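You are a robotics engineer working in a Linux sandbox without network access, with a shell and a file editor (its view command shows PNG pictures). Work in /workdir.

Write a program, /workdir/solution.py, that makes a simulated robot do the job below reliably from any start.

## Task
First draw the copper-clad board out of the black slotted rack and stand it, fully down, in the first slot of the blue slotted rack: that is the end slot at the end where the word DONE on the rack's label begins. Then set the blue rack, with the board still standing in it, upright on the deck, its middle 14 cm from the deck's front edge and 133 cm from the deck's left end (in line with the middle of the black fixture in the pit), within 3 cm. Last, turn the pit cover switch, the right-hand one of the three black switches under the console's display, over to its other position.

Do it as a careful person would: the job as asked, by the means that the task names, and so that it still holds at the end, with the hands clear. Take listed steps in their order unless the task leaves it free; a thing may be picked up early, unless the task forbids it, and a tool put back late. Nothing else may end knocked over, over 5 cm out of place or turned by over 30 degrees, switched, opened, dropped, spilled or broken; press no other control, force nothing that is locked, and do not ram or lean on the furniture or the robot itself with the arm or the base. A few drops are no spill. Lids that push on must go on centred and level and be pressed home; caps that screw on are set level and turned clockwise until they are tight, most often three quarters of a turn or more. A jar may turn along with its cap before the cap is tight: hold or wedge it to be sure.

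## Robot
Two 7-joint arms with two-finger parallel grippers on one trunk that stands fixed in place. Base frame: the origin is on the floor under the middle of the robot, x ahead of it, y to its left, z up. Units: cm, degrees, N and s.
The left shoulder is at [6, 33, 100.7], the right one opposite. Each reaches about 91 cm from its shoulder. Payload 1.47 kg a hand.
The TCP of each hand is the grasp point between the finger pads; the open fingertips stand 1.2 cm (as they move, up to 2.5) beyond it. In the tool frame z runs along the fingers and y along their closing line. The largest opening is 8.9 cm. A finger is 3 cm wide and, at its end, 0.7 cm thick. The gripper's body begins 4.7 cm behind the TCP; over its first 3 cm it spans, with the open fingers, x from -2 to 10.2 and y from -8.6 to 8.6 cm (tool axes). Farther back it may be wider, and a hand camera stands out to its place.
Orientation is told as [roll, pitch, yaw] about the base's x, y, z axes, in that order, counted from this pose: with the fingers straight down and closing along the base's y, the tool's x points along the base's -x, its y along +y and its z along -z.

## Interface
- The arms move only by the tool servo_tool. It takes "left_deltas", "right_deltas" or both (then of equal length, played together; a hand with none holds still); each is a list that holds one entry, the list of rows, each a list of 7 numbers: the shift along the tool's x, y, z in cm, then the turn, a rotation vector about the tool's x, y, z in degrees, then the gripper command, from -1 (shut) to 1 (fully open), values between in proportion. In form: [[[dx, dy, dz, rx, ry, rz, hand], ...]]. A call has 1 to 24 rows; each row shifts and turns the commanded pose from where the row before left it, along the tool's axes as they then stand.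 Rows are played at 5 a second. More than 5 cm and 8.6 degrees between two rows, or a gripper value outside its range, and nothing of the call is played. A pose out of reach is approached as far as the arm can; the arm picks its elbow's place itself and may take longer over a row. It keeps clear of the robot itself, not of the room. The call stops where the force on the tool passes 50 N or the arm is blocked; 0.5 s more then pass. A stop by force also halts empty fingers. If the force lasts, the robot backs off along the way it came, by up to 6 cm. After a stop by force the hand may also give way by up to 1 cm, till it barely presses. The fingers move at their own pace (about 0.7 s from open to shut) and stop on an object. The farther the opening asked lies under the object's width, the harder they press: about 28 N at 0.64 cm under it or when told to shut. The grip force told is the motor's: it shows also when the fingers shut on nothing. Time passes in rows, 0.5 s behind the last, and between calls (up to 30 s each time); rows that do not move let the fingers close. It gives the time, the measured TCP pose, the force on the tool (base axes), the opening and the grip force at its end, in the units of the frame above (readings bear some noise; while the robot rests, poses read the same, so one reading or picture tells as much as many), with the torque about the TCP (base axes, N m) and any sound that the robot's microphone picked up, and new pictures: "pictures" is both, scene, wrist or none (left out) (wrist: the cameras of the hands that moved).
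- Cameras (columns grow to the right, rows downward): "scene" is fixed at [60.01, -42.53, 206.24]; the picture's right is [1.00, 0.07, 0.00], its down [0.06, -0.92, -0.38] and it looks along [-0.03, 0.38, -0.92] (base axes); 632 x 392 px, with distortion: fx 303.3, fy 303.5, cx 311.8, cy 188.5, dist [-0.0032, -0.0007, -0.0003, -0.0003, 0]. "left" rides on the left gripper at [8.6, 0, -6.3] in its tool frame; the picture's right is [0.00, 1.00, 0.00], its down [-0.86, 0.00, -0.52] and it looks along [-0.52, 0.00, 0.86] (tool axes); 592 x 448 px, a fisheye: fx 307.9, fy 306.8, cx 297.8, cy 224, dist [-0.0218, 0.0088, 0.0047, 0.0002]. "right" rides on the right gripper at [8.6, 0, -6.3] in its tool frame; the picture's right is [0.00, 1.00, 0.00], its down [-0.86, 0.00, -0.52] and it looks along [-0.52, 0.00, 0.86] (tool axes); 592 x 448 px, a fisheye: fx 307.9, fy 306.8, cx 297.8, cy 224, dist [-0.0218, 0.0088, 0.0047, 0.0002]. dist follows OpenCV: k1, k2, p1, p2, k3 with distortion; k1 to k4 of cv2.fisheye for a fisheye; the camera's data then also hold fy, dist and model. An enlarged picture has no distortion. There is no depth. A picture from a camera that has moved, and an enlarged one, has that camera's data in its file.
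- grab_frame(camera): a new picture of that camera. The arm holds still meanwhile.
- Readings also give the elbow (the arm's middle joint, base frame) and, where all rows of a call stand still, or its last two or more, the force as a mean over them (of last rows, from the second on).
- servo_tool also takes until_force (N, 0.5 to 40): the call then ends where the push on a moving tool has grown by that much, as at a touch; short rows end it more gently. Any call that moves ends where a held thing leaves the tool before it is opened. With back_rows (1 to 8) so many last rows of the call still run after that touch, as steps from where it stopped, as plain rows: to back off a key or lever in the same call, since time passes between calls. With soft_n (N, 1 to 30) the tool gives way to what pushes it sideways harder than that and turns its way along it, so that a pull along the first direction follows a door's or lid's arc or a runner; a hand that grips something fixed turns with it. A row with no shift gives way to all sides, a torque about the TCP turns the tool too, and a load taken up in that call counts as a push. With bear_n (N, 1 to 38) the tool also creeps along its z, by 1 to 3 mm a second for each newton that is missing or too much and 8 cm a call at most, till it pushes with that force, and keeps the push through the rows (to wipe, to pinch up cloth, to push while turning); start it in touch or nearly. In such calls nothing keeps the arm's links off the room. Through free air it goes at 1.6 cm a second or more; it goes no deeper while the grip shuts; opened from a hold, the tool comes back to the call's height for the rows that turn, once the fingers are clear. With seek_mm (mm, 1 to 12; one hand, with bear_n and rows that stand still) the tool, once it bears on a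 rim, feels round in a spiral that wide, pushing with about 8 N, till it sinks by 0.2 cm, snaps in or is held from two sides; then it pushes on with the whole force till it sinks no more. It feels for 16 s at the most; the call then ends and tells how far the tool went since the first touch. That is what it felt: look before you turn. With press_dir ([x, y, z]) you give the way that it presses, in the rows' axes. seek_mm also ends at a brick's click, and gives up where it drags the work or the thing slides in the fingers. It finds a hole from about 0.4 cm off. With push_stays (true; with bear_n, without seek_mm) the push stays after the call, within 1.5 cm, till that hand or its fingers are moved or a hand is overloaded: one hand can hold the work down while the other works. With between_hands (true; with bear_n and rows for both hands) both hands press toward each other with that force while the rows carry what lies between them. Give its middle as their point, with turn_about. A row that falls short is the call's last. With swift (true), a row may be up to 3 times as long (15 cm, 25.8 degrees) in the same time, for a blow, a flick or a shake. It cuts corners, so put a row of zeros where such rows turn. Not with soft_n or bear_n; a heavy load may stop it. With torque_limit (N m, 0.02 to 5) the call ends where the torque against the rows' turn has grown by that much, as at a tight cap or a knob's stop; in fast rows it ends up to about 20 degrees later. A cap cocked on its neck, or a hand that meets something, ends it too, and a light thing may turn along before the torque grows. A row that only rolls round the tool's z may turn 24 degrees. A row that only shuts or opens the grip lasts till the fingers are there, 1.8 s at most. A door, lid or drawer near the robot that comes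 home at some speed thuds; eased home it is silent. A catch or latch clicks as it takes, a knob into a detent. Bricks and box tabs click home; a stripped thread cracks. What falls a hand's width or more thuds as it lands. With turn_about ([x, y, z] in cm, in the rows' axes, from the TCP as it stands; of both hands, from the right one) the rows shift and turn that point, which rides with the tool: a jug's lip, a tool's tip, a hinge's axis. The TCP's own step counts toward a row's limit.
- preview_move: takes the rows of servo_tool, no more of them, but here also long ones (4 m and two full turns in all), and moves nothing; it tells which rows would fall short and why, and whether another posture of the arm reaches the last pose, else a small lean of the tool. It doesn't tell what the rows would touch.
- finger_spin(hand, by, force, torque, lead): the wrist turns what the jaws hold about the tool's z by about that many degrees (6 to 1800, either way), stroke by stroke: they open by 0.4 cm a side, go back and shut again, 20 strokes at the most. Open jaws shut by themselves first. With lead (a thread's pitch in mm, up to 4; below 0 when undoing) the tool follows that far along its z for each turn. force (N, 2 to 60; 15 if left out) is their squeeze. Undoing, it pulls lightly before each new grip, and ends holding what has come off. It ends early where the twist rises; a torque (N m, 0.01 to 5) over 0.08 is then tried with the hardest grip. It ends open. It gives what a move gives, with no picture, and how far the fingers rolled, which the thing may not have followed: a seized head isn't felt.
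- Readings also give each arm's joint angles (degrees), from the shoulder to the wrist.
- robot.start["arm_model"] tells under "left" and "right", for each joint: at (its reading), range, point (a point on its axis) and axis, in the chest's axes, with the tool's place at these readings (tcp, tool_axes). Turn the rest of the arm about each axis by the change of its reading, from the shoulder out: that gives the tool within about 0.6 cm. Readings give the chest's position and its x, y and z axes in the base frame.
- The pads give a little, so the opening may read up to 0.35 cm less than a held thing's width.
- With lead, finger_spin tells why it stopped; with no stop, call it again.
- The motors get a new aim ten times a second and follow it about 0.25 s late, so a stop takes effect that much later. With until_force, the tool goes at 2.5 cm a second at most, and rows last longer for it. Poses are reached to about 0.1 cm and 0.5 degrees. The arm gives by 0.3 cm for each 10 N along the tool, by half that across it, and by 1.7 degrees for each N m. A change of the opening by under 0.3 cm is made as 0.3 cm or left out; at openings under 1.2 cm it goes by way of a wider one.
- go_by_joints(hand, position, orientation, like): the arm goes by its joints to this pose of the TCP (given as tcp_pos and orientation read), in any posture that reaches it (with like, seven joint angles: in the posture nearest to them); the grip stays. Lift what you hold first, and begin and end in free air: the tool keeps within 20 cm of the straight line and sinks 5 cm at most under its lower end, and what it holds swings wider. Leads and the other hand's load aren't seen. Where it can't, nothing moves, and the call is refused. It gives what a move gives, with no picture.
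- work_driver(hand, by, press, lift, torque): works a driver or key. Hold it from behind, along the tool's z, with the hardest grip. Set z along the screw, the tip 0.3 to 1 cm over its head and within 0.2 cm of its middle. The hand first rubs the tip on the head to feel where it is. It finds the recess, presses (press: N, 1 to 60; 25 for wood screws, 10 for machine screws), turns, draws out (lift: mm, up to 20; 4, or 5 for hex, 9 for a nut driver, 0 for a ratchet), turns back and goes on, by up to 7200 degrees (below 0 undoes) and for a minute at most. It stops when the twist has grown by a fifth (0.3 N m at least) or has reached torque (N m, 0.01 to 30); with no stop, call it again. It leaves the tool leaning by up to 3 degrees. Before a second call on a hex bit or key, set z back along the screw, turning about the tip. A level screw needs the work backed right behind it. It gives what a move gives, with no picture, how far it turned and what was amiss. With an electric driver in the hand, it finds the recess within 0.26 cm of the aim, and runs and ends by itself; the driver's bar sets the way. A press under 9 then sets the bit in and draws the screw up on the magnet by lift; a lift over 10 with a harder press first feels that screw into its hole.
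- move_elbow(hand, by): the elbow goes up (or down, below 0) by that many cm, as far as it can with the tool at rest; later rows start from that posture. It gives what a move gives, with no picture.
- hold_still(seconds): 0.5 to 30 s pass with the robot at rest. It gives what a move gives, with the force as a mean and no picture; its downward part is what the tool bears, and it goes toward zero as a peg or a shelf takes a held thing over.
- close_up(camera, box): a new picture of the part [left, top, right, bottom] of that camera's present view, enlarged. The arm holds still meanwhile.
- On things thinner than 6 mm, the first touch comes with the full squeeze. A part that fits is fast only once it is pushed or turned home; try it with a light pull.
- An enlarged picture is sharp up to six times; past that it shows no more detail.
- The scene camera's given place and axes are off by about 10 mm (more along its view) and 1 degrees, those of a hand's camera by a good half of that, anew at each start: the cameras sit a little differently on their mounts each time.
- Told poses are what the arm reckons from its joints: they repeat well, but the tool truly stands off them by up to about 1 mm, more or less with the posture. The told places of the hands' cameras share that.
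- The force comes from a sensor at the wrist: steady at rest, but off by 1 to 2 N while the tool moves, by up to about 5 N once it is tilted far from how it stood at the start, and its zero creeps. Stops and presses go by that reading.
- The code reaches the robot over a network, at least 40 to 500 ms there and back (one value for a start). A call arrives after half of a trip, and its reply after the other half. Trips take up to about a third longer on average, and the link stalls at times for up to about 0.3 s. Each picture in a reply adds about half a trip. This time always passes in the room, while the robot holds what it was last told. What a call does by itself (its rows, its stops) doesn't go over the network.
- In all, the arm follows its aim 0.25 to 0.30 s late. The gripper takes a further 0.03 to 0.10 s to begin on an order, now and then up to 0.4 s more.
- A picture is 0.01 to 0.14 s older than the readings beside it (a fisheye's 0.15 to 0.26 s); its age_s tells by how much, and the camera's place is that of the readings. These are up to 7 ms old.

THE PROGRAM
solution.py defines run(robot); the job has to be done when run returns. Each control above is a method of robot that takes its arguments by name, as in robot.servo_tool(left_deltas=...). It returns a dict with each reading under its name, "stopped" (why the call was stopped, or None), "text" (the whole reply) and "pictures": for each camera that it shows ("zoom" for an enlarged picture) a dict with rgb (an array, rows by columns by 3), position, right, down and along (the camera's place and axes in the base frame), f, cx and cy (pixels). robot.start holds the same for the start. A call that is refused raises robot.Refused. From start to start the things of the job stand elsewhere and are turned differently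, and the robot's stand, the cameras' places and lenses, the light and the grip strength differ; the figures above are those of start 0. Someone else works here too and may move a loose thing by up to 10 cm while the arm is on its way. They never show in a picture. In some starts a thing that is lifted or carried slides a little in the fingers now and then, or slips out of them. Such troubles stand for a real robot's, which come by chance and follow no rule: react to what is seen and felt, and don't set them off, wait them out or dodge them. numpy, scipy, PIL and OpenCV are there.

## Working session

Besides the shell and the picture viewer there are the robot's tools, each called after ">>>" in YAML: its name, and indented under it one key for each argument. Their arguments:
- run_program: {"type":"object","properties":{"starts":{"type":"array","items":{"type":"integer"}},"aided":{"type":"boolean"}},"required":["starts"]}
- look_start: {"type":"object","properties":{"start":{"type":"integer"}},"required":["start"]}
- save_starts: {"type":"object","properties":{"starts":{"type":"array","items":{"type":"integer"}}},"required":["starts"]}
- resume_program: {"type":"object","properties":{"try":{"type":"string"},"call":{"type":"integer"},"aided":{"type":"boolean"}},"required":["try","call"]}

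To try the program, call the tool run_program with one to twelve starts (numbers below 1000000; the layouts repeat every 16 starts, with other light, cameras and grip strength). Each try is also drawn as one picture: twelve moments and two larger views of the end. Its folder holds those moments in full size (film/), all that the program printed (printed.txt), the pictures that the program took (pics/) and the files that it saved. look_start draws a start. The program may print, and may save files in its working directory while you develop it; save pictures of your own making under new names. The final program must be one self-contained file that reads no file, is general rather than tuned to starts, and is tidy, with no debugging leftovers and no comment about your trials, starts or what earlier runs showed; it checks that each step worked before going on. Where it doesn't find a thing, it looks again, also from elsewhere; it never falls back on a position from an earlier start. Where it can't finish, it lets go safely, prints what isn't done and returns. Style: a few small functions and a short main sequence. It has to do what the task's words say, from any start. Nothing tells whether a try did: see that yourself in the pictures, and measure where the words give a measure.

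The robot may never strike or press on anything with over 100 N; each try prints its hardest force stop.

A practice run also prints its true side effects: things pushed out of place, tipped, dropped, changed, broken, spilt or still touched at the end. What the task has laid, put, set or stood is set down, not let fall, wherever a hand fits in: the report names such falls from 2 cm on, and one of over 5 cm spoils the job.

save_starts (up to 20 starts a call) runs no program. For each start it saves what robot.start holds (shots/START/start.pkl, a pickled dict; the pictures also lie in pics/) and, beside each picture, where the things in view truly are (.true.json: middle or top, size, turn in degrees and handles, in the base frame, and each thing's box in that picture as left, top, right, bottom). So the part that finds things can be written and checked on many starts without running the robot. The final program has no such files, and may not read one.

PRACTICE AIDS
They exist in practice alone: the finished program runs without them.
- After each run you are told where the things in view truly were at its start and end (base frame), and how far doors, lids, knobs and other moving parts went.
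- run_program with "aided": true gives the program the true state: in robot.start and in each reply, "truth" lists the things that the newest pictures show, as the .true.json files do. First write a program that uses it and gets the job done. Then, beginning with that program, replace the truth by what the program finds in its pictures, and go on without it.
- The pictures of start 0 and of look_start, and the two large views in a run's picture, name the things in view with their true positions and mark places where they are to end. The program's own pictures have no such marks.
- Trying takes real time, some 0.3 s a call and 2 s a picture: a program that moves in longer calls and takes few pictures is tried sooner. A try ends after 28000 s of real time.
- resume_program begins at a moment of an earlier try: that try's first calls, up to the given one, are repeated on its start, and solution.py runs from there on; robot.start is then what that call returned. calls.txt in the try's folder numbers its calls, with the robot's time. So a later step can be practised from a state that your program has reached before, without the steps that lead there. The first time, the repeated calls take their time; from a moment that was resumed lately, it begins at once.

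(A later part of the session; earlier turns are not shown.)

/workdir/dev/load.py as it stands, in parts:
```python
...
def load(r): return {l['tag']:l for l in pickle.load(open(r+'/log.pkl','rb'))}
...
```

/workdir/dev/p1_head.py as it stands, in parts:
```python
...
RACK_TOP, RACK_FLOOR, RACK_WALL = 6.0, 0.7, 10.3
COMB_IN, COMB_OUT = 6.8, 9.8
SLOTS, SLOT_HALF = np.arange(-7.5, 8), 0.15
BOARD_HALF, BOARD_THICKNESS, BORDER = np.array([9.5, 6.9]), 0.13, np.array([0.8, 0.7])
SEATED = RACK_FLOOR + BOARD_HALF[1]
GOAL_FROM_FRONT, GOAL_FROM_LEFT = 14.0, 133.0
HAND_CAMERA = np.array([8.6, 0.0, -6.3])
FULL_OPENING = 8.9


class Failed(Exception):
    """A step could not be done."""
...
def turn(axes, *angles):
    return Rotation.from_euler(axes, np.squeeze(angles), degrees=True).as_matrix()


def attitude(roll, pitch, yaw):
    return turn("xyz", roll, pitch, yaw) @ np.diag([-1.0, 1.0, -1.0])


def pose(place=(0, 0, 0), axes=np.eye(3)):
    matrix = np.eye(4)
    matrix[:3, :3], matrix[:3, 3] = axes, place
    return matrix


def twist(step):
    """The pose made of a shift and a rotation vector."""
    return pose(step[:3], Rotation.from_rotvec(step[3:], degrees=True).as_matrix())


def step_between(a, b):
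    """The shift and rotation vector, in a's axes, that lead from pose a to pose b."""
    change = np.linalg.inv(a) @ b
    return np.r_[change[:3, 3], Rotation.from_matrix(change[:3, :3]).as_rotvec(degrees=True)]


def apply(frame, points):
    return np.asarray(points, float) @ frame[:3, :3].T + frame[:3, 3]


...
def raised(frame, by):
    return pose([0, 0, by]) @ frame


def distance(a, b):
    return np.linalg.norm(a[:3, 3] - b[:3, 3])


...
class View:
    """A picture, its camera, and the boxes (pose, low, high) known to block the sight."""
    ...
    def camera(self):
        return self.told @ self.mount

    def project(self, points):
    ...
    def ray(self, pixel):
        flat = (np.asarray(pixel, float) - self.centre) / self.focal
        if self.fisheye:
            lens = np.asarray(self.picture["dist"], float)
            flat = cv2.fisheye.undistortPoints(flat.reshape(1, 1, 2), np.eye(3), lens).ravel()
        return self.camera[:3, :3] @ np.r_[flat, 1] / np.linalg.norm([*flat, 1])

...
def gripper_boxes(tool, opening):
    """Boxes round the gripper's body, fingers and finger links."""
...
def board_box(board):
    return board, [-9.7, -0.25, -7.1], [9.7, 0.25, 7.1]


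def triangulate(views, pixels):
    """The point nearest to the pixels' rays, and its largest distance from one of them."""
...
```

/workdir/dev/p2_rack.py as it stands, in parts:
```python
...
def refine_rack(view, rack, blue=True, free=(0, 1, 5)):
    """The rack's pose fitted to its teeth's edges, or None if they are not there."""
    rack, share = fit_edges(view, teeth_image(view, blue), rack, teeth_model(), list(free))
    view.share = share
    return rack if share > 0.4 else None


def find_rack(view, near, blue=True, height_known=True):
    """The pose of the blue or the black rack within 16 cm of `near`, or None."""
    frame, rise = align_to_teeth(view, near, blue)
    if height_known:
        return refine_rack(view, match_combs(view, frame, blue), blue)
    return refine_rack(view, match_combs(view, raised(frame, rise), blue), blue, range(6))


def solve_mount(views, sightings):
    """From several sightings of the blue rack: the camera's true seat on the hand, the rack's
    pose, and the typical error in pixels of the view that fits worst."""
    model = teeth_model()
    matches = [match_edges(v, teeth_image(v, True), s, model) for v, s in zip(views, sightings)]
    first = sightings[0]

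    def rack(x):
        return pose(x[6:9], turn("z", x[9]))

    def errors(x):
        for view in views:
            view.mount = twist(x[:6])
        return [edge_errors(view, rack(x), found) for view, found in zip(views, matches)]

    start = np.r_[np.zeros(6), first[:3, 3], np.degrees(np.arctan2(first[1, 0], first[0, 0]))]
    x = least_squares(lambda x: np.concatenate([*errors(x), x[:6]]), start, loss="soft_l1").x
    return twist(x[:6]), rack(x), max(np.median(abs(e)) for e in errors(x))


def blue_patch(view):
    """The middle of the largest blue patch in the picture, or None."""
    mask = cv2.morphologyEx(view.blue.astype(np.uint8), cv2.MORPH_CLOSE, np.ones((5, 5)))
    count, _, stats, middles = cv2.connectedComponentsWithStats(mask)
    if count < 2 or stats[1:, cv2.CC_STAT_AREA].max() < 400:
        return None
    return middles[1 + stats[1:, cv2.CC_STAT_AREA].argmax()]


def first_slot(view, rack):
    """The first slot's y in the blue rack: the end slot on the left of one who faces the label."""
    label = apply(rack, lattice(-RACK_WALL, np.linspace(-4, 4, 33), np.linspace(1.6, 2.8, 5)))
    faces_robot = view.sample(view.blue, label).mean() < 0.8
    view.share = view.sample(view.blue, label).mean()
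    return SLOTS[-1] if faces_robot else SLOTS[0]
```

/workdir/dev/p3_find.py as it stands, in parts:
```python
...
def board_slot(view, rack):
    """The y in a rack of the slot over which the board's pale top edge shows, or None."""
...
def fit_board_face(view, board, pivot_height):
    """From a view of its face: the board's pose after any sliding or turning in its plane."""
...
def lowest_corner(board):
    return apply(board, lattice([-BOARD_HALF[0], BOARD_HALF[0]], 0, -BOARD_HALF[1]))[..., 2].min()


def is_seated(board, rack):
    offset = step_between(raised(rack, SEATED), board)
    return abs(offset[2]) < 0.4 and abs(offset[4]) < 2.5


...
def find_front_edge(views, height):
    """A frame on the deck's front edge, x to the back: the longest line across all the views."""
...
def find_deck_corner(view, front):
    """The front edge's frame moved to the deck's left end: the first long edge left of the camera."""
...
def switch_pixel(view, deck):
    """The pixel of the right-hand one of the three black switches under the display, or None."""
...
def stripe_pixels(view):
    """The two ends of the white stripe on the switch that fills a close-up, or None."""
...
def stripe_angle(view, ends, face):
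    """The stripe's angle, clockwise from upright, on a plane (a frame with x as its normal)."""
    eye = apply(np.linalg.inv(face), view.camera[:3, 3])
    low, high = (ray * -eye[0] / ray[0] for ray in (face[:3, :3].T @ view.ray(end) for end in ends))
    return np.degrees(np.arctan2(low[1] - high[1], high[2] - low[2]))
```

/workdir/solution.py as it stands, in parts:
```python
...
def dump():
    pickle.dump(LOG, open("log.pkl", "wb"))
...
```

```bash
cd /workdir && python3 - <<'E'
s=open('dev/p1_head.py').read()
s=s.replace('''FULL_OPENING = 8.9
''','''SHOULDERS = {"left": np.array([6, 33, 100.7]), "right": np.array([6, -33, 100.7])}
WRIST, WRIST_REACH = np.array([0, 0, -24.7]), 69.0
STRIPE_ABOVE_AXIS = 0.8
''')
open('dev/p1_head.py','w').write(s)
s=open('dev/p2_rack.py').read()
a=s.index('def blue_patch'); b=s.index('def first_slot')
s=s[:a]+'''def glimpse_blue_rack(robot):
    """The blue rack's rough pose from the scene camera, or None."""
    view = View(robot.grab_frame(camera="scene")["pictures"]["scene"])
    mask = cv2.morphologyEx(view.blue.astype(np.uint8), cv2.MORPH_CLOSE, np.ones((5, 5)))
    _, _, stats, middles = cv2.connectedComponentsWithStats(mask)
    areas = np.r_[0, stats[1:, cv2.CC_STAT_AREA]]
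    if areas.max() < 400:
        return None
    middle, size = middles[areas.argmax()], np.sqrt(areas.max())
    near = view.camera[:3, 3] + view.ray(middle) * view.focal[0] * 2 * COMB_OUT / size
    box = np.clip([middle - size, middle + size], 0, view.grey.shape[::-1]).ravel().astype(int).tolist()
    zoom = View(robot.close_up(camera="scene", box=box)["pictures"]["zoom"])
    rack = find_rack(zoom, pose(near - [0, 0, RACK_TOP]), height_known=False)
    return None if rack is None else levelled(rack)


'''+s[b:]
s=s.replace("    first = sightings[0]\n","").replace("first[:3, 3], np.degrees(np.arctan2(first[1, 0], first[0, 0]))]","sightings[0][:3, 3], heading(sightings[0])]")
open('dev/p2_rack.py','w').write(s)
s=open('dev/p1_head.py').read()
s=s.replace('''def distance(a, b):''','''def heading(frame):
    return np.degrees(np.arctan2(frame[1, 0], frame[0, 0]))


def levelled(frame):
    return pose(frame[:3, 3], turn("z", heading(frame)))


def distance(a, b):''')
open('dev/p1_head.py','w').write(s)
E
cat > dev/p4_arm.py <<'E'
# ---------------------------------------------------------------- the arms

class Arm:
    """One arm: its last readings, the pose it was last told, and its camera's seat."""

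    def __init__(self, robot, side):
        self.robot, self.side, self.reply = robot, side, robot.start
        self.aim, self.grip, self.mount = self.tool, 1.0, np.eye(4)

    def read(self, name):
        return np.array(self.reply[f"{self.side}_{name}"], float)

    @property
    def tool(self):
        return pose(self.read("tcp_pos"), attitude(*self.read("orientation")))

    def play(self, steps, **options):
        rows = [[*map(float, step), self.grip] for step in steps]
        self.reply = self.robot.servo_tool(**{f"{self.side}_deltas": [rows]}, **options)
        return not self.reply["stopped"]

    def set_grip(self, grip):
        self.grip = grip
        self.play(np.zeros((2, 6)))

    def move(self, goal, pace=3.5, spin=7.0, **options):
        """Go straight to a pose, `pace` cm and `spin` degrees a row. False if stopped on the way."""
        way = step_between(self.aim, goal)
        count = int(max(np.linalg.norm(way[:3]) / pace, np.linalg.norm(way[3:]) / spin)) + 1
        stations = [twist(way * share) for share in [*np.linspace(0, 1, count + 1), 1, 1]]
        steps = [step_between(a, b) for a, b in zip(stations, stations[1:])]
        arrived = all(self.play(steps[k:k + 24], **options) for k in range(0, len(steps), 24))
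        self.aim = goal if arrived and distance(goal, self.tool) < 0.6 else self.tool
        return arrived

    def swing(self, goal, posture):
        """Go to a pose by the joints, in the posture nearest to the given one."""
        angles = Rotation.from_matrix(goal[:3, :3] @ attitude(0, 0, 0)).as_euler("xyz", degrees=True)
        self.reply = self.robot.go_by_joints(hand=self.side, position=goal[:3, 3].tolist(),
                                             orientation=angles.tolist(), like=posture)
        self.aim = self.tool

    def within_reach(self, goal):
        """A pose drawn toward the shoulder as far as is needed to reach it."""
        stretch = apply(goal, WRIST) - SHOULDERS[self.side]
        return pose(stretch * min(WRIST_REACH / np.linalg.norm(stretch) - 1, 0)) @ goal

    def trim(self, goal, point):
        """Bring the measured pose as near to a goal as the joints allow, a given point first."""
        for attempt in range(7):
            slant = Rotation.from_matrix(goal[:3, :3] @ self.tool[:3, :3].T).as_rotvec(degrees=True)
            if attempt > 3 or np.all(abs(slant) < [0.4, 0.5, 0.18]):
                slant[:] = 0
            miss = point - apply(self.tool @ np.linalg.inv(goal), point)
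            if not slant.any() and np.all(abs(miss) < [0.1, 0.03, 0.15]):
                return
            self.move(twist([*(point + miss), *slant]) @ pose(-point) @ self.aim)

    def look(self, *blockers):
        picture = self.robot.grab_frame(camera=self.side)["pictures"][self.side]
        return View(picture, self.mount, [*gripper_boxes(self.tool, self.read("width")), *blockers])

    def look_from(self, spot, *blockers):
        if not self.move(self.within_reach(spot)):
            raise Failed(f"the {self.side} arm was stopped: {self.reply['stopped']}")
        return self.look(*blockers)

    def look_closely(self, pixel, radius):
        box = np.r_[pixel - radius, pixel + radius].clip(0).astype(int).tolist()
        return View(self.robot.close_up(camera=self.side, box=box)["pictures"]["zoom"], self.mount)

    def let_go(self):
        """Set down whatever is held, open, and draw the fingers back."""
        if self.grip == -1:
            self.move(raised(self.aim, -10), 0.2, until_force=6)
            self.set_grip(0.5)
            self.move(self.aim @ pose([0, 0, -8]), 1.0, until_force=6)


E
cat > dev/p5_steps.py <<'E'
# ---------------------------------------------------------------- looking round

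def eye(place, axes):
    """The tool pose that puts the hand's camera at a place."""
    return pose(place - axes @ HAND_CAMERA, axes)


LEANING = attitude(0, 25, 180)
LEFT_POSTURE, RIGHT_POSTURE = [30, 10, 0, 95, -15, 55, 35], [-10, -10, 0, 90, 0, 90, 90]
RIGHT_ASIDE = pose([40, -40, 118], attitude(0, -10, 90))
LEFT_SPOTS = [eye([0, 6, 36], LEANING), eye([0, 1, 25], LEANING), eye([0, 3, 28], attitude(0, 25, 145)),
              eye([-9, 8, 29], attitude(0, 40, 165)), eye([-2, 10, 27], turn("x", -15) @ attitude(0, 25, 195))]
WATCHING = eye([0, -23, 27], attitude(0, -35, 90))
RIGHT_SPOTS = [eye([-20, -13, 28], attitude(0, -10, 55)), eye([-3, -12, 25], attitude(0, 0, 90)),
               eye([3, -15, 27], attitude(0, -8, 110)), WATCHING]


def sight_rack(arm, near, spot, **options):
    """Find the blue rack from a spot in its frame, or from round about. Returns view and rack."""
    for aside in ([0, 0, 0], [-2, 0, 5], [-2, 7, 5], [-2, -7, 5]):
        view = arm.look_from(levelled(near) @ pose(aside) @ spot)
        rack = find_rack(view, near, **options)
        if rack is not None:
            return view, rack
    raise Failed("the blue rack is not where it was seen")


def search_blue_rack(robot, left, right):
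    """The blue rack's rough pose: from the scene camera, else from the left hand passing over."""
    right.swing(RIGHT_ASIDE, RIGHT_POSTURE)
    left.swing(pose([42, 15, 122], LEANING), LEFT_POSTURE)
    rack = glimpse_blue_rack(robot)
    for y in (-5, 15, -20, 40):
        if rack is not None:
            break
        view = left.look_from(eye([55, y, 124], LEANING))
        rack = find_rack(view, pose(view.camera[:3, 3] - [0, 0, 38]), height_known=False)
    if rack is None:
        raise Failed("the blue rack was not found")
    return levelled(sight_rack(left, rack, LEFT_SPOTS[0], height_known=False)[1])


def calibrate(arm, rack, spots):
    """Measure the camera's seat on the hand against the blue rack. Returns the rack and the views."""
    for _ in range(3):
        views, sightings = zip(*(sight_rack(arm, rack, spot, height_known=False) for spot in spots))
        mount, rack, error = solve_mount(views, sightings)
        if error < 0.8:
            arm.mount = mount
            return rack, views
        rack = levelled(sightings[-1])
    raise Failed(f"the {arm.side} hand's views of the blue rack disagree")


def survey_deck(left, rack, view_at_rack):
    """The frame of the deck's front left corner."""
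    for back, y in ((15, 72), (19, 84), (11, 58)):
        view = left.look_from(pose([rack[0, 3] - back, y, rack[2, 3] + 32], LEANING))
        front = find_front_edge([view_at_rack, view], rack[2, 3])
        corner = None if front is None else find_deck_corner(view, front)
        if corner is not None:
            return corner
    raise Failed("the deck's front left corner was not found")


def look_round(robot, left, right):
    """Returns the blue rack, the y of its first slot, and the deck's corner."""
    rack, views = calibrate(left, search_blue_rack(robot, left, right), LEFT_SPOTS)
    deck = survey_deck(left, rack, views[0])
    rack_from_right, views = calibrate(right, rack, RIGHT_SPOTS)
    return raised(rack_from_right, rack[2, 3] - rack_from_right[2, 3]), first_slot(views[0], rack_from_right), deck


# ---------------------------------------------------------------- the board

BOARD_GRASP = pose([0, 0, 4.2], LEANING)
ABOVE_BOARD = pose([0, 0, 12], LEANING)
CLEAR_OF_TEETH = RACK_TOP + BOARD_HALF[1]


def standing_in(rack, slot):
    return rack @ pose([0, slot, SEATED])


def search_black_rack(left, blue_rack, deck):
    for leftward in (27, 42, 20, 57):
        near = pose(blue_rack[:3, 3] + leftward * deck[:3, 1], deck[:3, :3])
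        rack = find_rack(left.look_from(near @ eye([4, 0, 33], LEANING)), near, blue=False)
        if rack is not None:
            return rack
    raise Failed("the black rack was not found")


def hover_over_board(left, rack):
    """Look down on the black rack till the board shows right under the hand. Returns its pose."""
    guesses = itertools.cycle(SLOTS[::-5])
    slot = next(guesses)
    for _ in range(10):
        board = standing_in(rack, slot)
        view = left.look_from(board @ ABOVE_BOARD, board_box(board))
        found = find_rack(view, rack, blue=False)
        rack = rack if found is None else found
        view.blockers.pop()
        slot = board_slot(view, rack)
        if slot is None or found is None:
            slot = next(guesses)
        elif distance(board, standing_in(rack, slot)) < 0.5:
            return standing_in(rack, slot)
    raise Failed("no board shows in the black rack")


def watch_board(left, right, rack, held):
    """How the board now sits in the left hand, as the right hand's camera sees it."""
    for _ in range(2):
        view = right.look()
        seen = refine_rack(view, rack)
        if seen is not None:
            view.told = rack @ np.linalg.inv(seen) @ view.told
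        board = fit_board_face(view, left.tool @ held, BOARD_GRASP[2, 3])
        if board is not None and left.read("width") > BOARD_THICKNESS / 2:
            return np.linalg.inv(left.tool) @ board
    raise Failed("the board is not in the hand")


def take_board(left, black_rack):
    left.grip = -0.4
    board = hover_over_board(left, black_rack)
    left.move(board @ ABOVE_BOARD)
    if not left.move(board @ BOARD_GRASP, 0.5, until_force=4):
        raise Failed("the fingers met something on their way to the board")
    left.set_grip(-1)
    if not BOARD_THICKNESS / 2 < left.read("width") < 3 * BOARD_THICKNESS:
        raise Failed("the fingers did not close on the board")
    return np.linalg.inv(BOARD_GRASP)


def draw_up(left, right, rack, held):
    """Raise the board till it is seen to be clear of the racks' teeth."""
    for _ in range(5):
        left.move(raised(left.aim, rack[2, 3] + RACK_TOP + 1.2 - lowest_corner(left.tool @ held)), 0.6)
        held = watch_board(left, right, rack, held)
        if lowest_corner(left.tool @ held) > rack[2, 3] + RACK_TOP + 0.7:
            return held
    raise Failed("the board does not come out of its slot")


def line_up(left, right, rack, slot, held):
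    """Bring the board just above a slot of the blue rack. Returns the rack and the hold, as seen last."""
    def goal(gap):
        return rack @ pose([0, slot, CLEAR_OF_TEETH + gap]) @ np.linalg.inv(held)

    for _ in range(8):
        aimed_at = goal(1.0)
        if not left.move(aimed_at, 0.5, 2.0, until_force=2.5):
            held = draw_up(left, right, rack, held)
            continue
        found = find_rack(left.look(board_box(left.tool @ held)), rack)
        rack = sight_rack(right, rack, WATCHING)[1] if found is None else found
        if distance(right.aim, rack @ WATCHING) > 1:
            right.move(rack @ WATCHING)
        held = watch_board(left, right, rack, held)
        if found is not None and np.all(abs(step_between(aimed_at, goal(1.0))) < [0.3] * 3 + [1] * 3):
            left.move(goal(0.5), 0.3)
            left.trim(goal(0.5), apply(rack, [0, slot, RACK_TOP]))
            return rack, held
    raise Failed("the board could not be brought over the slot")


def insert_board(left, right, rack, slot, held):
    """Lower the board into the slot, a little to either side if it meets the teeth."""
    for aside in (0, 0.08, -0.08, 0.16, -0.16, 0.04, -0.04, 0.24, -0.24, 0.12, -0.12):
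        rack, held = line_up(left, right, rack, slot + aside, held)
        if left.move(raised(left.aim, -1.3), 0.15, until_force=2.5):
            depth = lowest_corner(left.tool @ held) - rack[2, 3] - RACK_FLOOR
            left.move(raised(left.aim, -depth - 0.15), 0.3, until_force=4)
            held = watch_board(left, right, rack, held)
            if is_seated(left.tool @ held, rack):
                return rack
        held = draw_up(left, right, rack, held)
    raise Failed("the board does not go into the slot")


def move_board(left, right, rack, slot, deck):
    held = take_board(left, search_black_rack(left, rack, deck))
    rack = insert_board(left, right, rack, slot, draw_up(left, right, rack, held))
    left.set_grip(-0.4)
    if board_slot(left.look_from(raised(left.aim, 8)), rack) != slot:
        raise Failed("the board does not stand in the first slot")
    left.grip = 1.0
    left.move(rack @ pose([-4, 30, 32], LEANING))
    return rack


# ---------------------------------------------------------------- the blue rack

COMB_GRASP = pose([-8.5, 0.5, 3.7], attitude(0, 0, 90))
ABOVE_COMB = pose([-6, -3, 22], attitude(0, 0, 90))


def carry_rack(right, rack, goal):
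    """Take the rack by its near comb and carry it low, first out and then along the deck."""
    right.move(raised(rack @ COMB_GRASP, 7))
    if right.move(rack @ COMB_GRASP, 0.5, until_force=5):
        right.set_grip(-1)
        if abs(right.read("width") - (RACK_WALL - COMB_IN)) < 0.6:
            abreast = goal @ pose([0, step_between(goal, rack)[1], 0])
            for station, pace in ((rack, 0.4), (abreast, 1.0), (goal, 1.0)):
                if not right.move(raised(station, 1.5) @ COMB_GRASP, pace, 3.0):
                    break
            right.move(raised(right.aim, -1.6), 0.2, until_force=8)
        right.set_grip(0.5)
    right.move(raised(right.aim, 8), 1.5)
    return levelled(raised(right.aim, -8) @ np.linalg.inv(COMB_GRASP))


def place_rack(right, rack, slot, deck):
    goal = deck @ pose([GOAL_FROM_FRONT, -GOAL_FROM_LEFT, 0])
    right.grip = 0.5
    for _ in range(6):
        rack = raised(rack, deck[2, 3] - rack[2, 3])
        view, rack = sight_rack(right, rack, ABOVE_COMB)
        if distance(rack, goal) < 1:
            board = fit_board_face(right.look_from(rack @ WATCHING), standing_in(rack, slot), 0)
            if board is None or not is_seated(board, rack):
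                raise Failed("the board no longer stands in the blue rack")
            return
        rack = carry_rack(right, rack, goal)
    raise Failed("the blue rack did not get to its place")


# ---------------------------------------------------------------- the switch

FACING = attitude(0, 73, 180)


def search_switch(left, deck):
    """The right-hand switch's rough place, as a frame with x into the console."""
    views, pixels = [], []
    for y in (18, 6, 28, -4, 40):
        spot = deck @ pose([20, y - deck[1, 3], 30], FACING)
        view = left.look_from(spot)
        pixel = switch_pixel(view, deck)
        if pixel is not None:
            views.append(view)
            pixels.append(pixel)
        if len(views) > 1:
            place, error = triangulate(views[-2:], pixels[-2:])
            if error < 0.5:
                return pose(place, deck[:3, :3])
    raise Failed("the three switches under the display were not found")


def read_switch(left, near):
    """The frame on the front of the switch's bar, on its axis, and the bar's angle."""
    views, stripes = [], []
    for place in ([-13, 7, 3], [-13, -4, 1], [-15, 2, 7], [-17, 0, 0]):
        view = left.look_from(near @ pose(place, FACING))
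        radius = 3 * view.focal[0] / distance(view.camera, near)
        zoom = left.look_closely(view.project(near[:3, 3]), radius)
        stripe = stripe_pixels(zoom)
        if stripe is not None:
            views.append(zoom)
            stripes.append(stripe)
        if len(views) > 1:
            middle, error = triangulate(views[-2:], np.mean(stripes[-2:], axis=1))
            face = pose(middle, near[:3, :3])
            angles = [stripe_angle(*sighting, face) for sighting in zip(views[-2:], stripes[-2:])]
            if error < 0.15 and np.ptp(angles) < 8 and distance(face, near) < 5:
                angle = np.mean(angles)
                return face @ pose(turn("x", angle) @ [0, 0, -STRIPE_ABOVE_AXIS]), angle
    raise Failed("the stripe on the pit cover switch could not be made out")


def turn_switch(left, deck):
    """Turn the switch's bar from its slant to the same slant on the other side of upright."""
    def hand(angle, off):
        return face @ pose([-off, 0, 0], turn("x", angle) @ FACING)

    near = search_switch(left, deck)
    face, angle = read_switch(left, near)
    wanted = -angle
    for _ in range(3):
        left.grip = -0.3
        left.move(hand(angle, 6))
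        if left.move(hand(angle, 1.2), 0.4, until_force=6):
            left.set_grip(-1)
            left.move(hand(wanted, 1.2), spin=4.0)
            left.set_grip(-0.3)
        left.move(pose(-7 * face[:3, 0]) @ left.aim, 1.5)
        left.grip = 1.0
        face, angle = read_switch(left, near)
        if abs(angle - wanted) < 10:
            return
    raise Failed("the pit cover switch did not go over")


# ---------------------------------------------------------------- the job

def run(robot):
    left, right = Arm(robot, "left"), Arm(robot, "right")
    to_do = ["stand the board in the blue rack", "place the blue rack", "turn the pit cover switch"]
    try:
        rack, slot, deck = look_round(robot, left, right)
        rack = move_board(left, right, rack, slot, deck)
        to_do.pop(0)
        place_rack(right, rack, slot, deck)
        to_do.pop(0)
        turn_switch(left, deck)
        print("The job is done.")
    except (Failed, robot.Refused) as reason:
        print(f"Not done: {', '.join(to_do)} ({reason}).")
        left.let_go()
        right.let_go()
E
cat > dev/debug.py <<'E'


# ======== development logging ========
import pickle as _pk, time as _tm, traceback as _tb
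np.set_printoptions(precision=2, suppress=True, linewidth=250)
_F = []; _P = []; _T = {}; _S = dict(n=0, depth=0)
def _fmt(x):
    if isinstance(x, np.ndarray) and x.shape == (4, 4): return "P" + str(np.r_[x[:3, 3], Rotation.from_matrix(x[:3, :3]).as_euler("xyz", degrees=True)])
    if isinstance(x, (tuple, list)): return "(" + ", ".join(map(_fmt, x)) + ")"
    if isinstance(x, View): return f"V{x.picture.get('no')}"
    if isinstance(x, Arm): return x.side
    if isinstance(x, (float, np.floating)): return f"{x:.3f}"
    return str(x)[:100]
def _log(s): _F.append("  " * _S["depth"] + s)
def _wrap(name, nest):
    f = globals()[name]
    def g(*a, **k):
        if nest: _log(f"> {name}"); _S["depth"] += 1
        if a and isinstance(a[0], View):
            _P[a[0].picture["no"]].update(mount=a[0].mount, blockers=list(a[0].blockers))
            _P[a[0].picture["no"]].setdefault("calls", []).append((name, a[1:], k))
        try: r = f(*a, **k)
        finally: _S["depth"] -= nest
        sh = _fmt(getattr(a[0], "share", "")) if a and isinstance(a[0], View) else ""
        _log(f"= {name} {_fmt(a[0]) if sh else ''} -> {_fmt(r)} {sh}")
        _S[name] = _S.get(name, 0) + 1
        return r
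    globals()[name] = g
for _n in "find_rack solve_mount first_slot board_slot fit_board_face find_front_edge find_deck_corner switch_pixel stripe_angle triangulate glimpse_blue_rack is_seated".split():
    if _n in globals(): _wrap(_n, 0)
for _n in "search_blue_rack calibrate survey_deck search_black_rack hover_over_board watch_board take_board draw_up line_up insert_board carry_rack place_rack search_switch read_switch turn_switch".split():
    if _n in globals(): _wrap(_n, 1)
class _Robot:
    def __init__(self, r): self.r, self.start, self.Refused = r, r.start, r.Refused
    def __getattr__(self, name):
        def call(**k):
            out = getattr(self.r, name)(**k); _S["n"] += 1
            s = f"#{_S['n']} {name}"
            side = k.get("hand") or next((x[:-7] for x in k if x.endswith("_deltas")), None)
            if side and name != "preview_move":
                g = lambda x: np.array(out[f"{side}_{x}"])
                s += f" {side} t={out['time']} {g('tcp_pos')} {g('orientation')} F{g('ft_force')} T{g('torque')} w{g('width')} q{g('joint angles').round().astype(int)} {k.get('until_force', '')}"
                if out["stopped"]: s += " STOP " + out["stopped"][:150]
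                s += "".join(" " + l for l in out["text"].split("\n") if "heard" in l or "reach" in l)
            for c, p in (out.get("pictures") or {}).items():
                p["no"] = len(_P); _P.append(dict(pic=p, truth=out.get("truth"), call=_S["n"])); s += f" V{p['no']} {k}"
            for t in out.get("truth") or []:
                v = np.array([*t["centre"], t["tilt"] / 20, (t["yaw"] if "rack" in t["name"] else 0) / 10] if "centre" in t else [*t["pivot"], t.get("now", 0) / 10])
                if t["name"] not in _T or abs(v - _T[t["name"]]).max() > 0.015: s += f"\n{'  ' * _S['depth']}      TRUE {t['name']} {v}"; _T[t["name"]] = v
            _log(s)
            return out
        return call
_run = run
def run(robot):
    try: _run(_Robot(robot))
    except Exception: print(_tb.format_exc()[-900:])
    finally:
        open("full.txt", "w").write("\n".join(_F) + "\n"); _pk.dump(_P, open("log.pkl", "wb"))
        print({k: _S.get(k) for k in ("n", "solve_mount", "line_up", "draw_up", "carry_rack", "read_switch")}, len(_P))
E
cat > dev/build.sh <<'E'
#!/bin/bash
# usage: build.sh [debug]
cd /workdir
if [ "$1" = debug ]; then cat dev/p[0-9]_*.py dev/debug.py $2 > solution.py
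else cat dev/p[0-9]_*.py | grep -v '^ *view.share = ' > solution.py; fi
python3 -c "import solution" && rm -rf __pycache__ && wc -l solution.py
E
chmod +x dev/build.sh; dev/build.sh debug
```

```text
936 solution.py
```

>>> run_program:
  starts: [0,2,5,10]
  aided: true

```text
start 0: the program ran to its end; ended at 5 s after 1 calls; force stops 0; side effects: none; picture: runs/007_start0/film.png
truly, at the start (base frame, cm): copper-clad board middle [65.0, 23.6, 93.7], turned -90.0 degrees; first slot of the done rack top [60.5, 0.2, 86.7], turned -90.0 degrees; done rack middle [60.5, -7.3, 89.0], turned -90.0 degrees; front deck top [55.0, -30.0, 86.0], turned -90.0 degrees; first cover switch middle [90.7, 5.0, 105.0], turned to 0.0 degrees (shut 0.0, open 60.0); first supply cupboard latch middle [44.3, -5.0, 79.1], turned to 0.0 degrees (shut 0.0, open 90.0)
truly, at the end (base frame, cm): copper-clad board middle [65.0, 23.6, 93.7], turned -90.0 degrees; first slot of the done rack top [60.5, 0.2, 86.7], turned -90.0 degrees; done rack middle [60.5, -7.3, 89.0], turned -90.0 degrees; front deck top [55.0, -30.0, 86.0], turned -90.0 degrees; first cover switch middle [90.7, 5.0, 105.0], turned to 0.0 degrees (shut 0.0, open 60.0); first filter cupboard latch middle [44.3, -40.5, 79.1], turned to 0.0 degrees (shut 0.0, open 90.0)
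truly, parts that move: first cover switch turns from 0 (shut) to 60 (open) degrees: 0 at the start, 0 to 0 on the way, 0 at the end; first supply cupboard latch turns from 0 (shut) to 90 (open) degrees: 0 at the start, 0 to 0 on the way, 0 at the end; first filter cupboard latch turns from 0 (shut) to 90 (open) degrees: 0 at the start, 0 to 0 on the way, 0 at the end
*a, **k)
             ~^^^^^^^^^
  File "solution.py", line 594, in search_blue_rack
    right.swing(RIGHT_ASIDE, RIGHT_POSTURE)
    ~~~~~~~~~~~^^^^^^^^^^^^^^^^^^^^^^^^^^^^
  File "solution.py", line 524, in swing
    self.reply = self.robot.go_by_joints(hand=self.side, position=goal[:3, 3].tolist(),
                 ~~~~~~~~~~~~~~~~~~~~~~~^^^^^^^^^^^^^^^^^^^^^^^^^^^^^^^^^^^^^^^^^^^^^^^
                                         orientation=angles.tolist(), like=posture)
                                         ^^^^^^^^^^^^^^^^^^^^^^^^^^^^^^^^^^^^^^^^^^
  File "solution.py", line 925, in call
    v = np.array([*t["centre"], t["tilt"] / 20, (t["yaw"] if "rack" in t["name"] else 0) / 10] if "centre" in t else [*t["pivot"], t.get("now", 0) / 10])
                                                                                                                       ~^^^^^^^^^
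KeyError: 'pivot'

{'n': 1, 'solve_mount': None, 'line_up': None, 'draw_up': None, 'carry_rack': None, 'read_switch': None} 0

start 2: the program ran to its end; ended at 5 s after 1 calls; force stops 0; side effects: none; picture: runs/007_start2/film.png
truly, at the start (base frame, cm): copper-clad board middle [60.0, 23.6, 93.7], turned -90.0 degrees; first slot of the done rack top [57.6, -2.7, 86.7], turned -90.0 degrees; done rack middle [57.6, -10.2, 89.0], turned -90.0 degrees; front deck top [50.0, -30.0, 86.0], turned -90.0 degrees; first cover switch middle [85.7, 5.0, 105.0], turned to 0.0 degrees (shut 0.0, open 60.0); waiting rack middle [60.0, 16.0, 89.0], turned -90.0 degrees
truly, at the end (base frame, cm): copper-clad board middle [60.0, 23.6, 93.7], turned -90.0 degrees; first slot of the done rack top [57.6, -2.7, 86.7], turned -90.0 degrees; done rack middle [57.6, -10.2, 89.0], turned -90.0 degrees; front deck top [50.0, -30.0, 86.0], turned -90.0 degrees; first cover switch middle [85.7, 5.0, 105.0], turned to 0.0 degrees (shut 0.0, open 60.0); first filter cupboard latch middle [39.3, -40.5, 79.1], turned to 0.0 degrees (shut 0.0, open 90.0); waiting rack middle [60.0, 16.0, 89.0], turned -90.0 degrees
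truly, parts that move: first cover switch turns from 0 (shut) to 60 (open) degrees: 0 at the start, 0 to 0 on the way, 0 at the end; first filter cupboard latch turns from 0 (shut) to 90 (open) degrees: 0 at the start, 0 to 0 on the way, 0 at the end
*a, **k)
             ~^^^^^^^^^
  File "solution.py", line 594, in search_blue_rack
    right.swing(RIGHT_ASIDE, RIGHT_POSTURE)
    ~~~~~~~~~~~^^^^^^^^^^^^^^^^^^^^^^^^^^^^
  File "solution.py", line 524, in swing
    self.reply = self.robot.go_by_joints(hand=self.side, position=goal[:3, 3].tolist(),
                 ~~~~~~~~~~~~~~~~~~~~~~~^^^^^^^^^^^^^^^^^^^^^^^^^^^^^^^^^^^^^^^^^^^^^^^
                                         orientation=angles.tolist(), like=posture)
                                         ^^^^^^^^^^^^^^^^^^^^^^^^^^^^^^^^^^^^^^^^^^
  File "solution.py", line 925, in call
    v = np.array([*t["centre"], t["tilt"] / 20, (t["yaw"] if "rack" in t["name"] else 0) / 10] if "centre" in t else [*t["pivot"], t.get("now", 0) / 10])
                                                                                                                       ~^^^^^^^^^
KeyError: 'pivot'

{'n': 1, 'solve_mount': None, 'line_up': None, 'draw_up': None, 'carry_rack': None, 'read_switch': None} 0

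start 5: the program ran to its end; ended at 5 s after 1 calls; force stops 0; side effects: none; picture: runs/007_start5/film.png
truly, at the start (base frame, cm): copper-clad board middle [55.0, 23.6, 93.7], turned -90.0 degrees; first slot of the done rack top [53.4, 1.1, 86.7], turned -90.0 degrees; done rack middle [53.4, -6.4, 89.0], turned -90.0 degrees; front deck top [45.0, -30.0, 86.0], turned -90.0 degrees; first cover switch middle [80.7, 5.0, 105.0], turned to 0.0 degrees (shut 0.0, open 60.0); waiting rack middle [55.0, 16.0, 89.0], turned -90.0 degrees; first supply cupboard latch middle [34.3, -5.0, 79.1], turned to 0.0 degrees (shut 0.0, open 90.0)
truly, at the end (base frame, cm): copper-clad board middle [55.0, 23.6, 93.7], turned -90.0 degrees; first slot of the done rack top [53.4, 1.1, 86.7], turned -90.0 degrees; done rack middle [53.4, -6.4, 89.0], turned -90.0 degrees; front deck top [45.0, -30.0, 86.0], turned -90.0 degrees; first cover switch middle [80.7, 5.0, 105.0], turned to 0.0 degrees (shut 0.0, open 60.0); waiting rack middle [55.0, 16.0, 89.0], turned -90.0 degrees; first filter cupboard latch middle [34.3, -40.5, 79.1], turned to 0.0 degrees (shut 0.0, open 90.0); first supply cupboard latch middle [34.3, -5.0, 79.1], turned to 0.0 degrees (shut 0.0, open 90.0)
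truly, parts that move: first cover switch turns from 0 (shut) to 60 (open) degrees: 0 at the start, 0 to 0 on the way, 0 at the end; first supply cupboard latch turns from 0 (shut) to 90 (open) degrees: 0 at the start, 0 to 0 on the way, 0 at the end; first filter cupboard latch turns from 0 (shut) to 90 (open) degrees: 0 at the start, 0 to 0 on the way, 0 at the end
*a, **k)
             ~^^^^^^^^^
  File "solution.py", line 594, in search_blue_rack
    right.swing(RIGHT_ASIDE, RIGHT_POSTURE)
    ~~~~~~~~~~~^^^^^^^^^^^^^^^^^^^^^^^^^^^^
  File "solution.py", line 524, in swing
    self.reply = self.robot.go_by_joints(hand=self.side, position=goal[:3, 3].tolist(),
                 ~~~~~~~~~~~~~~~~~~~~~~~^^^^^^^^^^^^^^^^^^^^^^^^^^^^^^^^^^^^^^^^^^^^^^^
                                         orientation=angles.tolist(), like=posture)
                                         ^^^^^^^^^^^^^^^^^^^^^^^^^^^^^^^^^^^^^^^^^^
  File "solution.py", line 925, in call
    v = np.array([*t["centre"], t["tilt"] / 20, (t["yaw"] if "rack" in t["name"] else 0) / 10] if "centre" in t else [*t["pivot"], t.get("now", 0) / 10])
                                                                                                                       ~^^^^^^^^^
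KeyError: 'pivot'

{'n': 1, 'solve_mount': None, 'line_up': None, 'draw_up': None, 'carry_rack': None, 'read_switch': None} 0

start 10: the program ran to its end; ended at 5 s after 1 calls; force stops 0; side effects: none; picture: runs/007_start10/film.png
truly, at the start (base frame, cm): copper-clad board middle [60.0, 18.6, 93.7], turned -90.0 degrees; first slot of the done rack top [55.7, -12.2, 86.7], turned -90.0 degrees; done rack middle [55.7, -19.7, 89.0], turned -90.0 degrees; front deck top [50.0, -35.0, 86.0], turned -90.0 degrees; first cover switch middle [85.7, 0.0, 105.0], turned to 0.0 degrees (shut 0.0, open 60.0); first supply cupboard latch middle [39.3, -10.0, 79.1], turned to 0.0 degrees (shut 0.0, open 90.0)
truly, at the end (base frame, cm): copper-clad board middle [60.0, 18.6, 93.7], turned -90.0 degrees; first slot of the done rack top [55.7, -12.2, 86.7], turned -90.0 degrees; done rack middle [55.7, -19.7, 89.0], turned -90.0 degrees; front deck top [50.0, -35.0, 86.0], turned -90.0 degrees; first cover switch middle [85.7, 0.0, 105.0], turned to 0.0 degrees (shut 0.0, open 60.0); first filter cupboard latch middle [39.3, -45.5, 79.1], turned to 0.0 degrees (shut 0.0, open 90.0)
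truly, parts that move: first cover switch turns from 0 (shut) to 60 (open) degrees: 0 at the start, 0 to 0 on the way, 0 at the end; first supply cupboard latch turns from 0 (shut) to 90 (open) degrees: 0 at the start, 0 to 0 on the way, 0 at the end; first filter cupboard latch turns from 0 (shut) to 90 (open) degrees: 0 at the start, 0 to 0 on the way, 0 at the end
*a, **k)
             ~^^^^^^^^^
  File "solution.py", line 594, in search_blue_rack
    right.swing(RIGHT_ASIDE, RIGHT_POSTURE)
    ~~~~~~~~~~~^^^^^^^^^^^^^^^^^^^^^^^^^^^^
  File "solution.py", line 524, in swing
    self.reply = self.robot.go_by_joints(hand=self.side, position=goal[:3, 3].tolist(),
                 ~~~~~~~~~~~~~~~~~~~~~~~^^^^^^^^^^^^^^^^^^^^^^^^^^^^^^^^^^^^^^^^^^^^^^^
                                         orientation=angles.tolist(), like=posture)
                                         ^^^^^^^^^^^^^^^^^^^^^^^^^^^^^^^^^^^^^^^^^^
  File "solution.py", line 925, in call
    v = np.array([*t["centre"], t["tilt"] / 20, (t["yaw"] if "rack" in t["name"] else 0) / 10] if "centre" in t else [*t["pivot"], t.get("now", 0) / 10])
                                                                                                                       ~^^^^^^^^^
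KeyError: 'pivot'

{'n': 1, 'solve_mount': None, 'line_up': None, 'draw_up': None, 'carry_rack': None, 'read_switch': None} 0
```

```bash
cd /workdir && python3 - <<'E'
s=open('dev/debug.py').read()
s=s.replace('''            for t in out.get("truth") or []:
''','''            for t in out.get("truth") or []:
                if t["name"] not in ("copper-clad board", "done rack", "waiting rack", "first cover switch"): continue
''').replace('[-900:]','[-400:]')
open('dev/debug.py','w').write(s)
E
dev/build.sh debug; rm -rf runs/007*
```

```text
937 solution.py
```

>>> run_program:
  starts: [2,10]
  aided: true

```text
start 2: the program ran to its end; ended at 5 s after 1 calls; force stops 0; side effects: none; picture: runs/008_start2/film.png
truly, at the start (base frame, cm): copper-clad board middle [60.0, 23.6, 93.7], turned -90.0 degrees; first slot of the done rack top [57.6, -2.7, 86.7], turned -90.0 degrees; done rack middle [57.6, -10.2, 89.0], turned -90.0 degrees; front deck top [50.0, -30.0, 86.0], turned -90.0 degrees; first cover switch middle [85.7, 5.0, 105.0], turned to 0.0 degrees (shut 0.0, open 60.0); waiting rack middle [60.0, 16.0, 89.0], turned -90.0 degrees
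truly, at the end (base frame, cm): copper-clad board middle [60.0, 23.6, 93.7], turned -90.0 degrees; first slot of the done rack top [57.6, -2.7, 86.7], turned -90.0 degrees; done rack middle [57.6, -10.2, 89.0], turned -90.0 degrees; front deck top [50.0, -30.0, 86.0], turned -90.0 degrees; first cover switch middle [85.7, 5.0, 105.0], turned to 0.0 degrees (shut 0.0, open 60.0); first filter cupboard latch middle [39.3, -40.5, 79.1], turned to 0.0 degrees (shut 0.0, open 90.0); waiting rack middle [60.0, 16.0, 89.0], turned -90.0 degrees
truly, parts that move: first cover switch turns from 0 (shut) to 60 (open) degrees: 0 at the start, 0 to 0 on the way, 0 at the end; first filter cupboard latch turns from 0 (shut) to 90 (open) degrees: 0 at the start, 0 to 0 on the way, 0 at the end
                    orientation=angles.tolist(), like=posture)
                                         ^^^^^^^^^^^^^^^^^^^^^^^^^^^^^^^^^^^^^^^^^^
  File "solution.py", line 926, in call
    v = np.array([*t["centre"], t["tilt"] / 20, (t["yaw"] if "rack" in t["name"] else 0) / 10] if "centre" in t else [*t["pivot"], t.get("now", 0) / 10])
                                ~^^^^^^^^
KeyError: 'tilt'

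{'n': 1, 'solve_mount': None, 'line_up': None, 'draw_up': None, 'carry_rack': None, 'read_switch': None} 0

start 10: the program ran to its end; ended at 5 s after 1 calls; force stops 0; side effects: none; picture: runs/008_start10/film.png
truly, at the start (base frame, cm): copper-clad board middle [60.0, 18.6, 93.7], turned -90.0 degrees; first slot of the done rack top [55.7, -12.2, 86.7], turned -90.0 degrees; done rack middle [55.7, -19.7, 89.0], turned -90.0 degrees; front deck top [50.0, -35.0, 86.0], turned -90.0 degrees; first cover switch middle [85.7, 0.0, 105.0], turned to 0.0 degrees (shut 0.0, open 60.0); first supply cupboard latch middle [39.3, -10.0, 79.1], turned to 0.0 degrees (shut 0.0, open 90.0)
truly, at the end (base frame, cm): copper-clad board middle [60.0, 18.6, 93.7], turned -90.0 degrees; first slot of the done rack top [55.7, -12.2, 86.7], turned -90.0 degrees; done rack middle [55.7, -19.7, 89.0], turned -90.0 degrees; front deck top [50.0, -35.0, 86.0], turned -90.0 degrees; first cover switch middle [85.7, 0.0, 105.0], turned to 0.0 degrees (shut 0.0, open 60.0); first filter cupboard latch middle [39.3, -45.5, 79.1], turned to 0.0 degrees (shut 0.0, open 90.0)
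truly, parts that move: first cover switch turns from 0 (shut) to 60 (open) degrees: 0 at the start, 0 to 0 on the way, 0 at the end; first supply cupboard latch turns from 0 (shut) to 90 (open) degrees: 0 at the start, 0 to 0 on the way, 0 at the end; first filter cupboard latch turns from 0 (shut) to 90 (open) degrees: 0 at the start, 0 to 0 on the way, 0 at the end
                    orientation=angles.tolist(), like=posture)
                                         ^^^^^^^^^^^^^^^^^^^^^^^^^^^^^^^^^^^^^^^^^^
  File "solution.py", line 926, in call
    v = np.array([*t["centre"], t["tilt"] / 20, (t["yaw"] if "rack" in t["name"] else 0) / 10] if "centre" in t else [*t["pivot"], t.get("now", 0) / 10])
                                ~^^^^^^^^
KeyError: 'tilt'

{'n': 1, 'solve_mount': None, 'line_up': None, 'draw_up': None, 'carry_rack': None, 'read_switch': None} 0
```

```bash
cd /workdir && python3 - <<'E'
import pickle
l=pickle.load(open('runs/004_start0/log.pkl','rb'))
print([t for x in l for t in x['truth'] if 'switch' in t['name']][0])
s=open('dev/debug.py').read()
s=s.replace('if "centre" in t else','if "switch" not in t["name"] else')
open('dev/debug.py','w').write(s)
E
dev/build.sh debug; rm -rf runs/008*
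```

```text
{'name': 'first cover switch', 'centre': [90.7, 5.0, 105.0], 'handles': [[90.0, 5.0, 105.0]], 'moves': 'turns', 'axis': [1.0, 0.0, 0.0], 'pivot': [92.0, 5.0, 105.0], 'now': 0.0, 'shut_open': [0.0, 60.0]}
937 solution.py
```

>>> run_program:
  starts: [2]
  aided: true

```text
start 2: the program ran to its end; ended at 329 s after 203 calls; force stops 0; side effects: none; picture: runs/009_start2/film.png
truly, at the start (base frame, cm): copper-clad board middle [60.0, 23.6, 93.7], turned -90.0 degrees; first slot of the done rack top [57.6, -2.7, 86.7], turned -90.0 degrees; done rack middle [57.6, -10.2, 89.0], turned -90.0 degrees; front deck top [50.0, -30.0, 86.0], turned -90.0 degrees; first cover switch middle [85.7, 5.0, 105.0], turned to 0.0 degrees (shut 0.0, open 60.0); waiting rack middle [60.0, 16.0, 89.0], turned -90.0 degrees
truly, at the end (base frame, cm): copper-clad board middle [57.5, -2.9, 95.3], turned 170.0 degrees; first slot of the done rack top [57.5, -2.7, 86.7], turned -90.0 degrees; done rack middle [57.6, -10.2, 89.0], turned -90.0 degrees; front deck top [50.0, -30.0, 86.0], turned -90.0 degrees; first cover switch middle [85.7, 5.0, 105.0], turned to 0.0 degrees (shut 0.0, open 60.0); waiting rack middle [60.0, 16.0, 89.0], turned -90.0 degrees; first hood door middle [90.0, -32.6, 105.5], turned to 0.0 degrees (shut 0.0, open 110.0); first stop button middle [85.0, 4.5, 95.2], slid to 0.0 (shut 0.0, open 0.5); first vacuum switch middle [85.7, 15.0, 105.0], turned to 0.0 degrees (shut 0.0, open 60.0); first reset button middle [86.2, 11.0, 95.2], slid to -0.0 (shut 0.0, open 0.4); first start button middle [86.2, 17.0, 95.2], slid to -0.0 (shut 0.0, open 0.4); first chuck fixture middle [77.2, -33.3, 77.8], slid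 to 0.0 (shut 0.0, open 32.3); first pit shutter middle [77.0, -49.6, 85.7], slid to 0.0 (shut 20.0, open 0.0); first pattern switch middle [85.7, 25.0, 105.0], turned to 0.0 degrees (shut 0.0, open 60.0); first mains switch middle [85.7, 25.0, 95.2], turned to 90.0 degrees (shut 0.0, open 90.0)
truly, parts that move: first cover switch turns from 0 (shut) to 60 (open) degrees: 0 at the start, 0 to 0 on the way, 0 at the end; first filter cupboard latch turns from 0 (shut) to 90 (open) degrees: 0 at the start, 0 to 0 on the way, 0 at the end; first supply cupboard latch turns from 0 (shut) to 90 (open) degrees: 0 at the start, 0 to 0 on the way, 0 at the end; first stop button slides from 0 (shut) to 5 (open) mm: 0 at the start, 0 to 0 on the way, 0 at the end; first vacuum switch turns from 0 (shut) to 60 (open) degrees: 0 at the start, 0 to 0 on the way, 0 at the end; first reset button slides from 0 (shut) to 4 (open) mm: -0 at the start, -0 to -0 on the way, -0 at the end; first start button slides from 0 (shut) to 4 (open) mm: -0 at the start, -0 to -0 on the way, -0 at the end; first pattern switch turns from 0 (shut) to 60 (open) degrees: 0 at the start, 0 to 0 on the way, 0 at the end
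Not done: stand the board in the blue rack, place the blue rack, turn the pit cover switch (the board does not go into the slot).
{'n': 203, 'solve_mount': 2, 'line_up': 11, 'draw_up': 12, 'carry_rack': None, 'read_switch': None} 74
```

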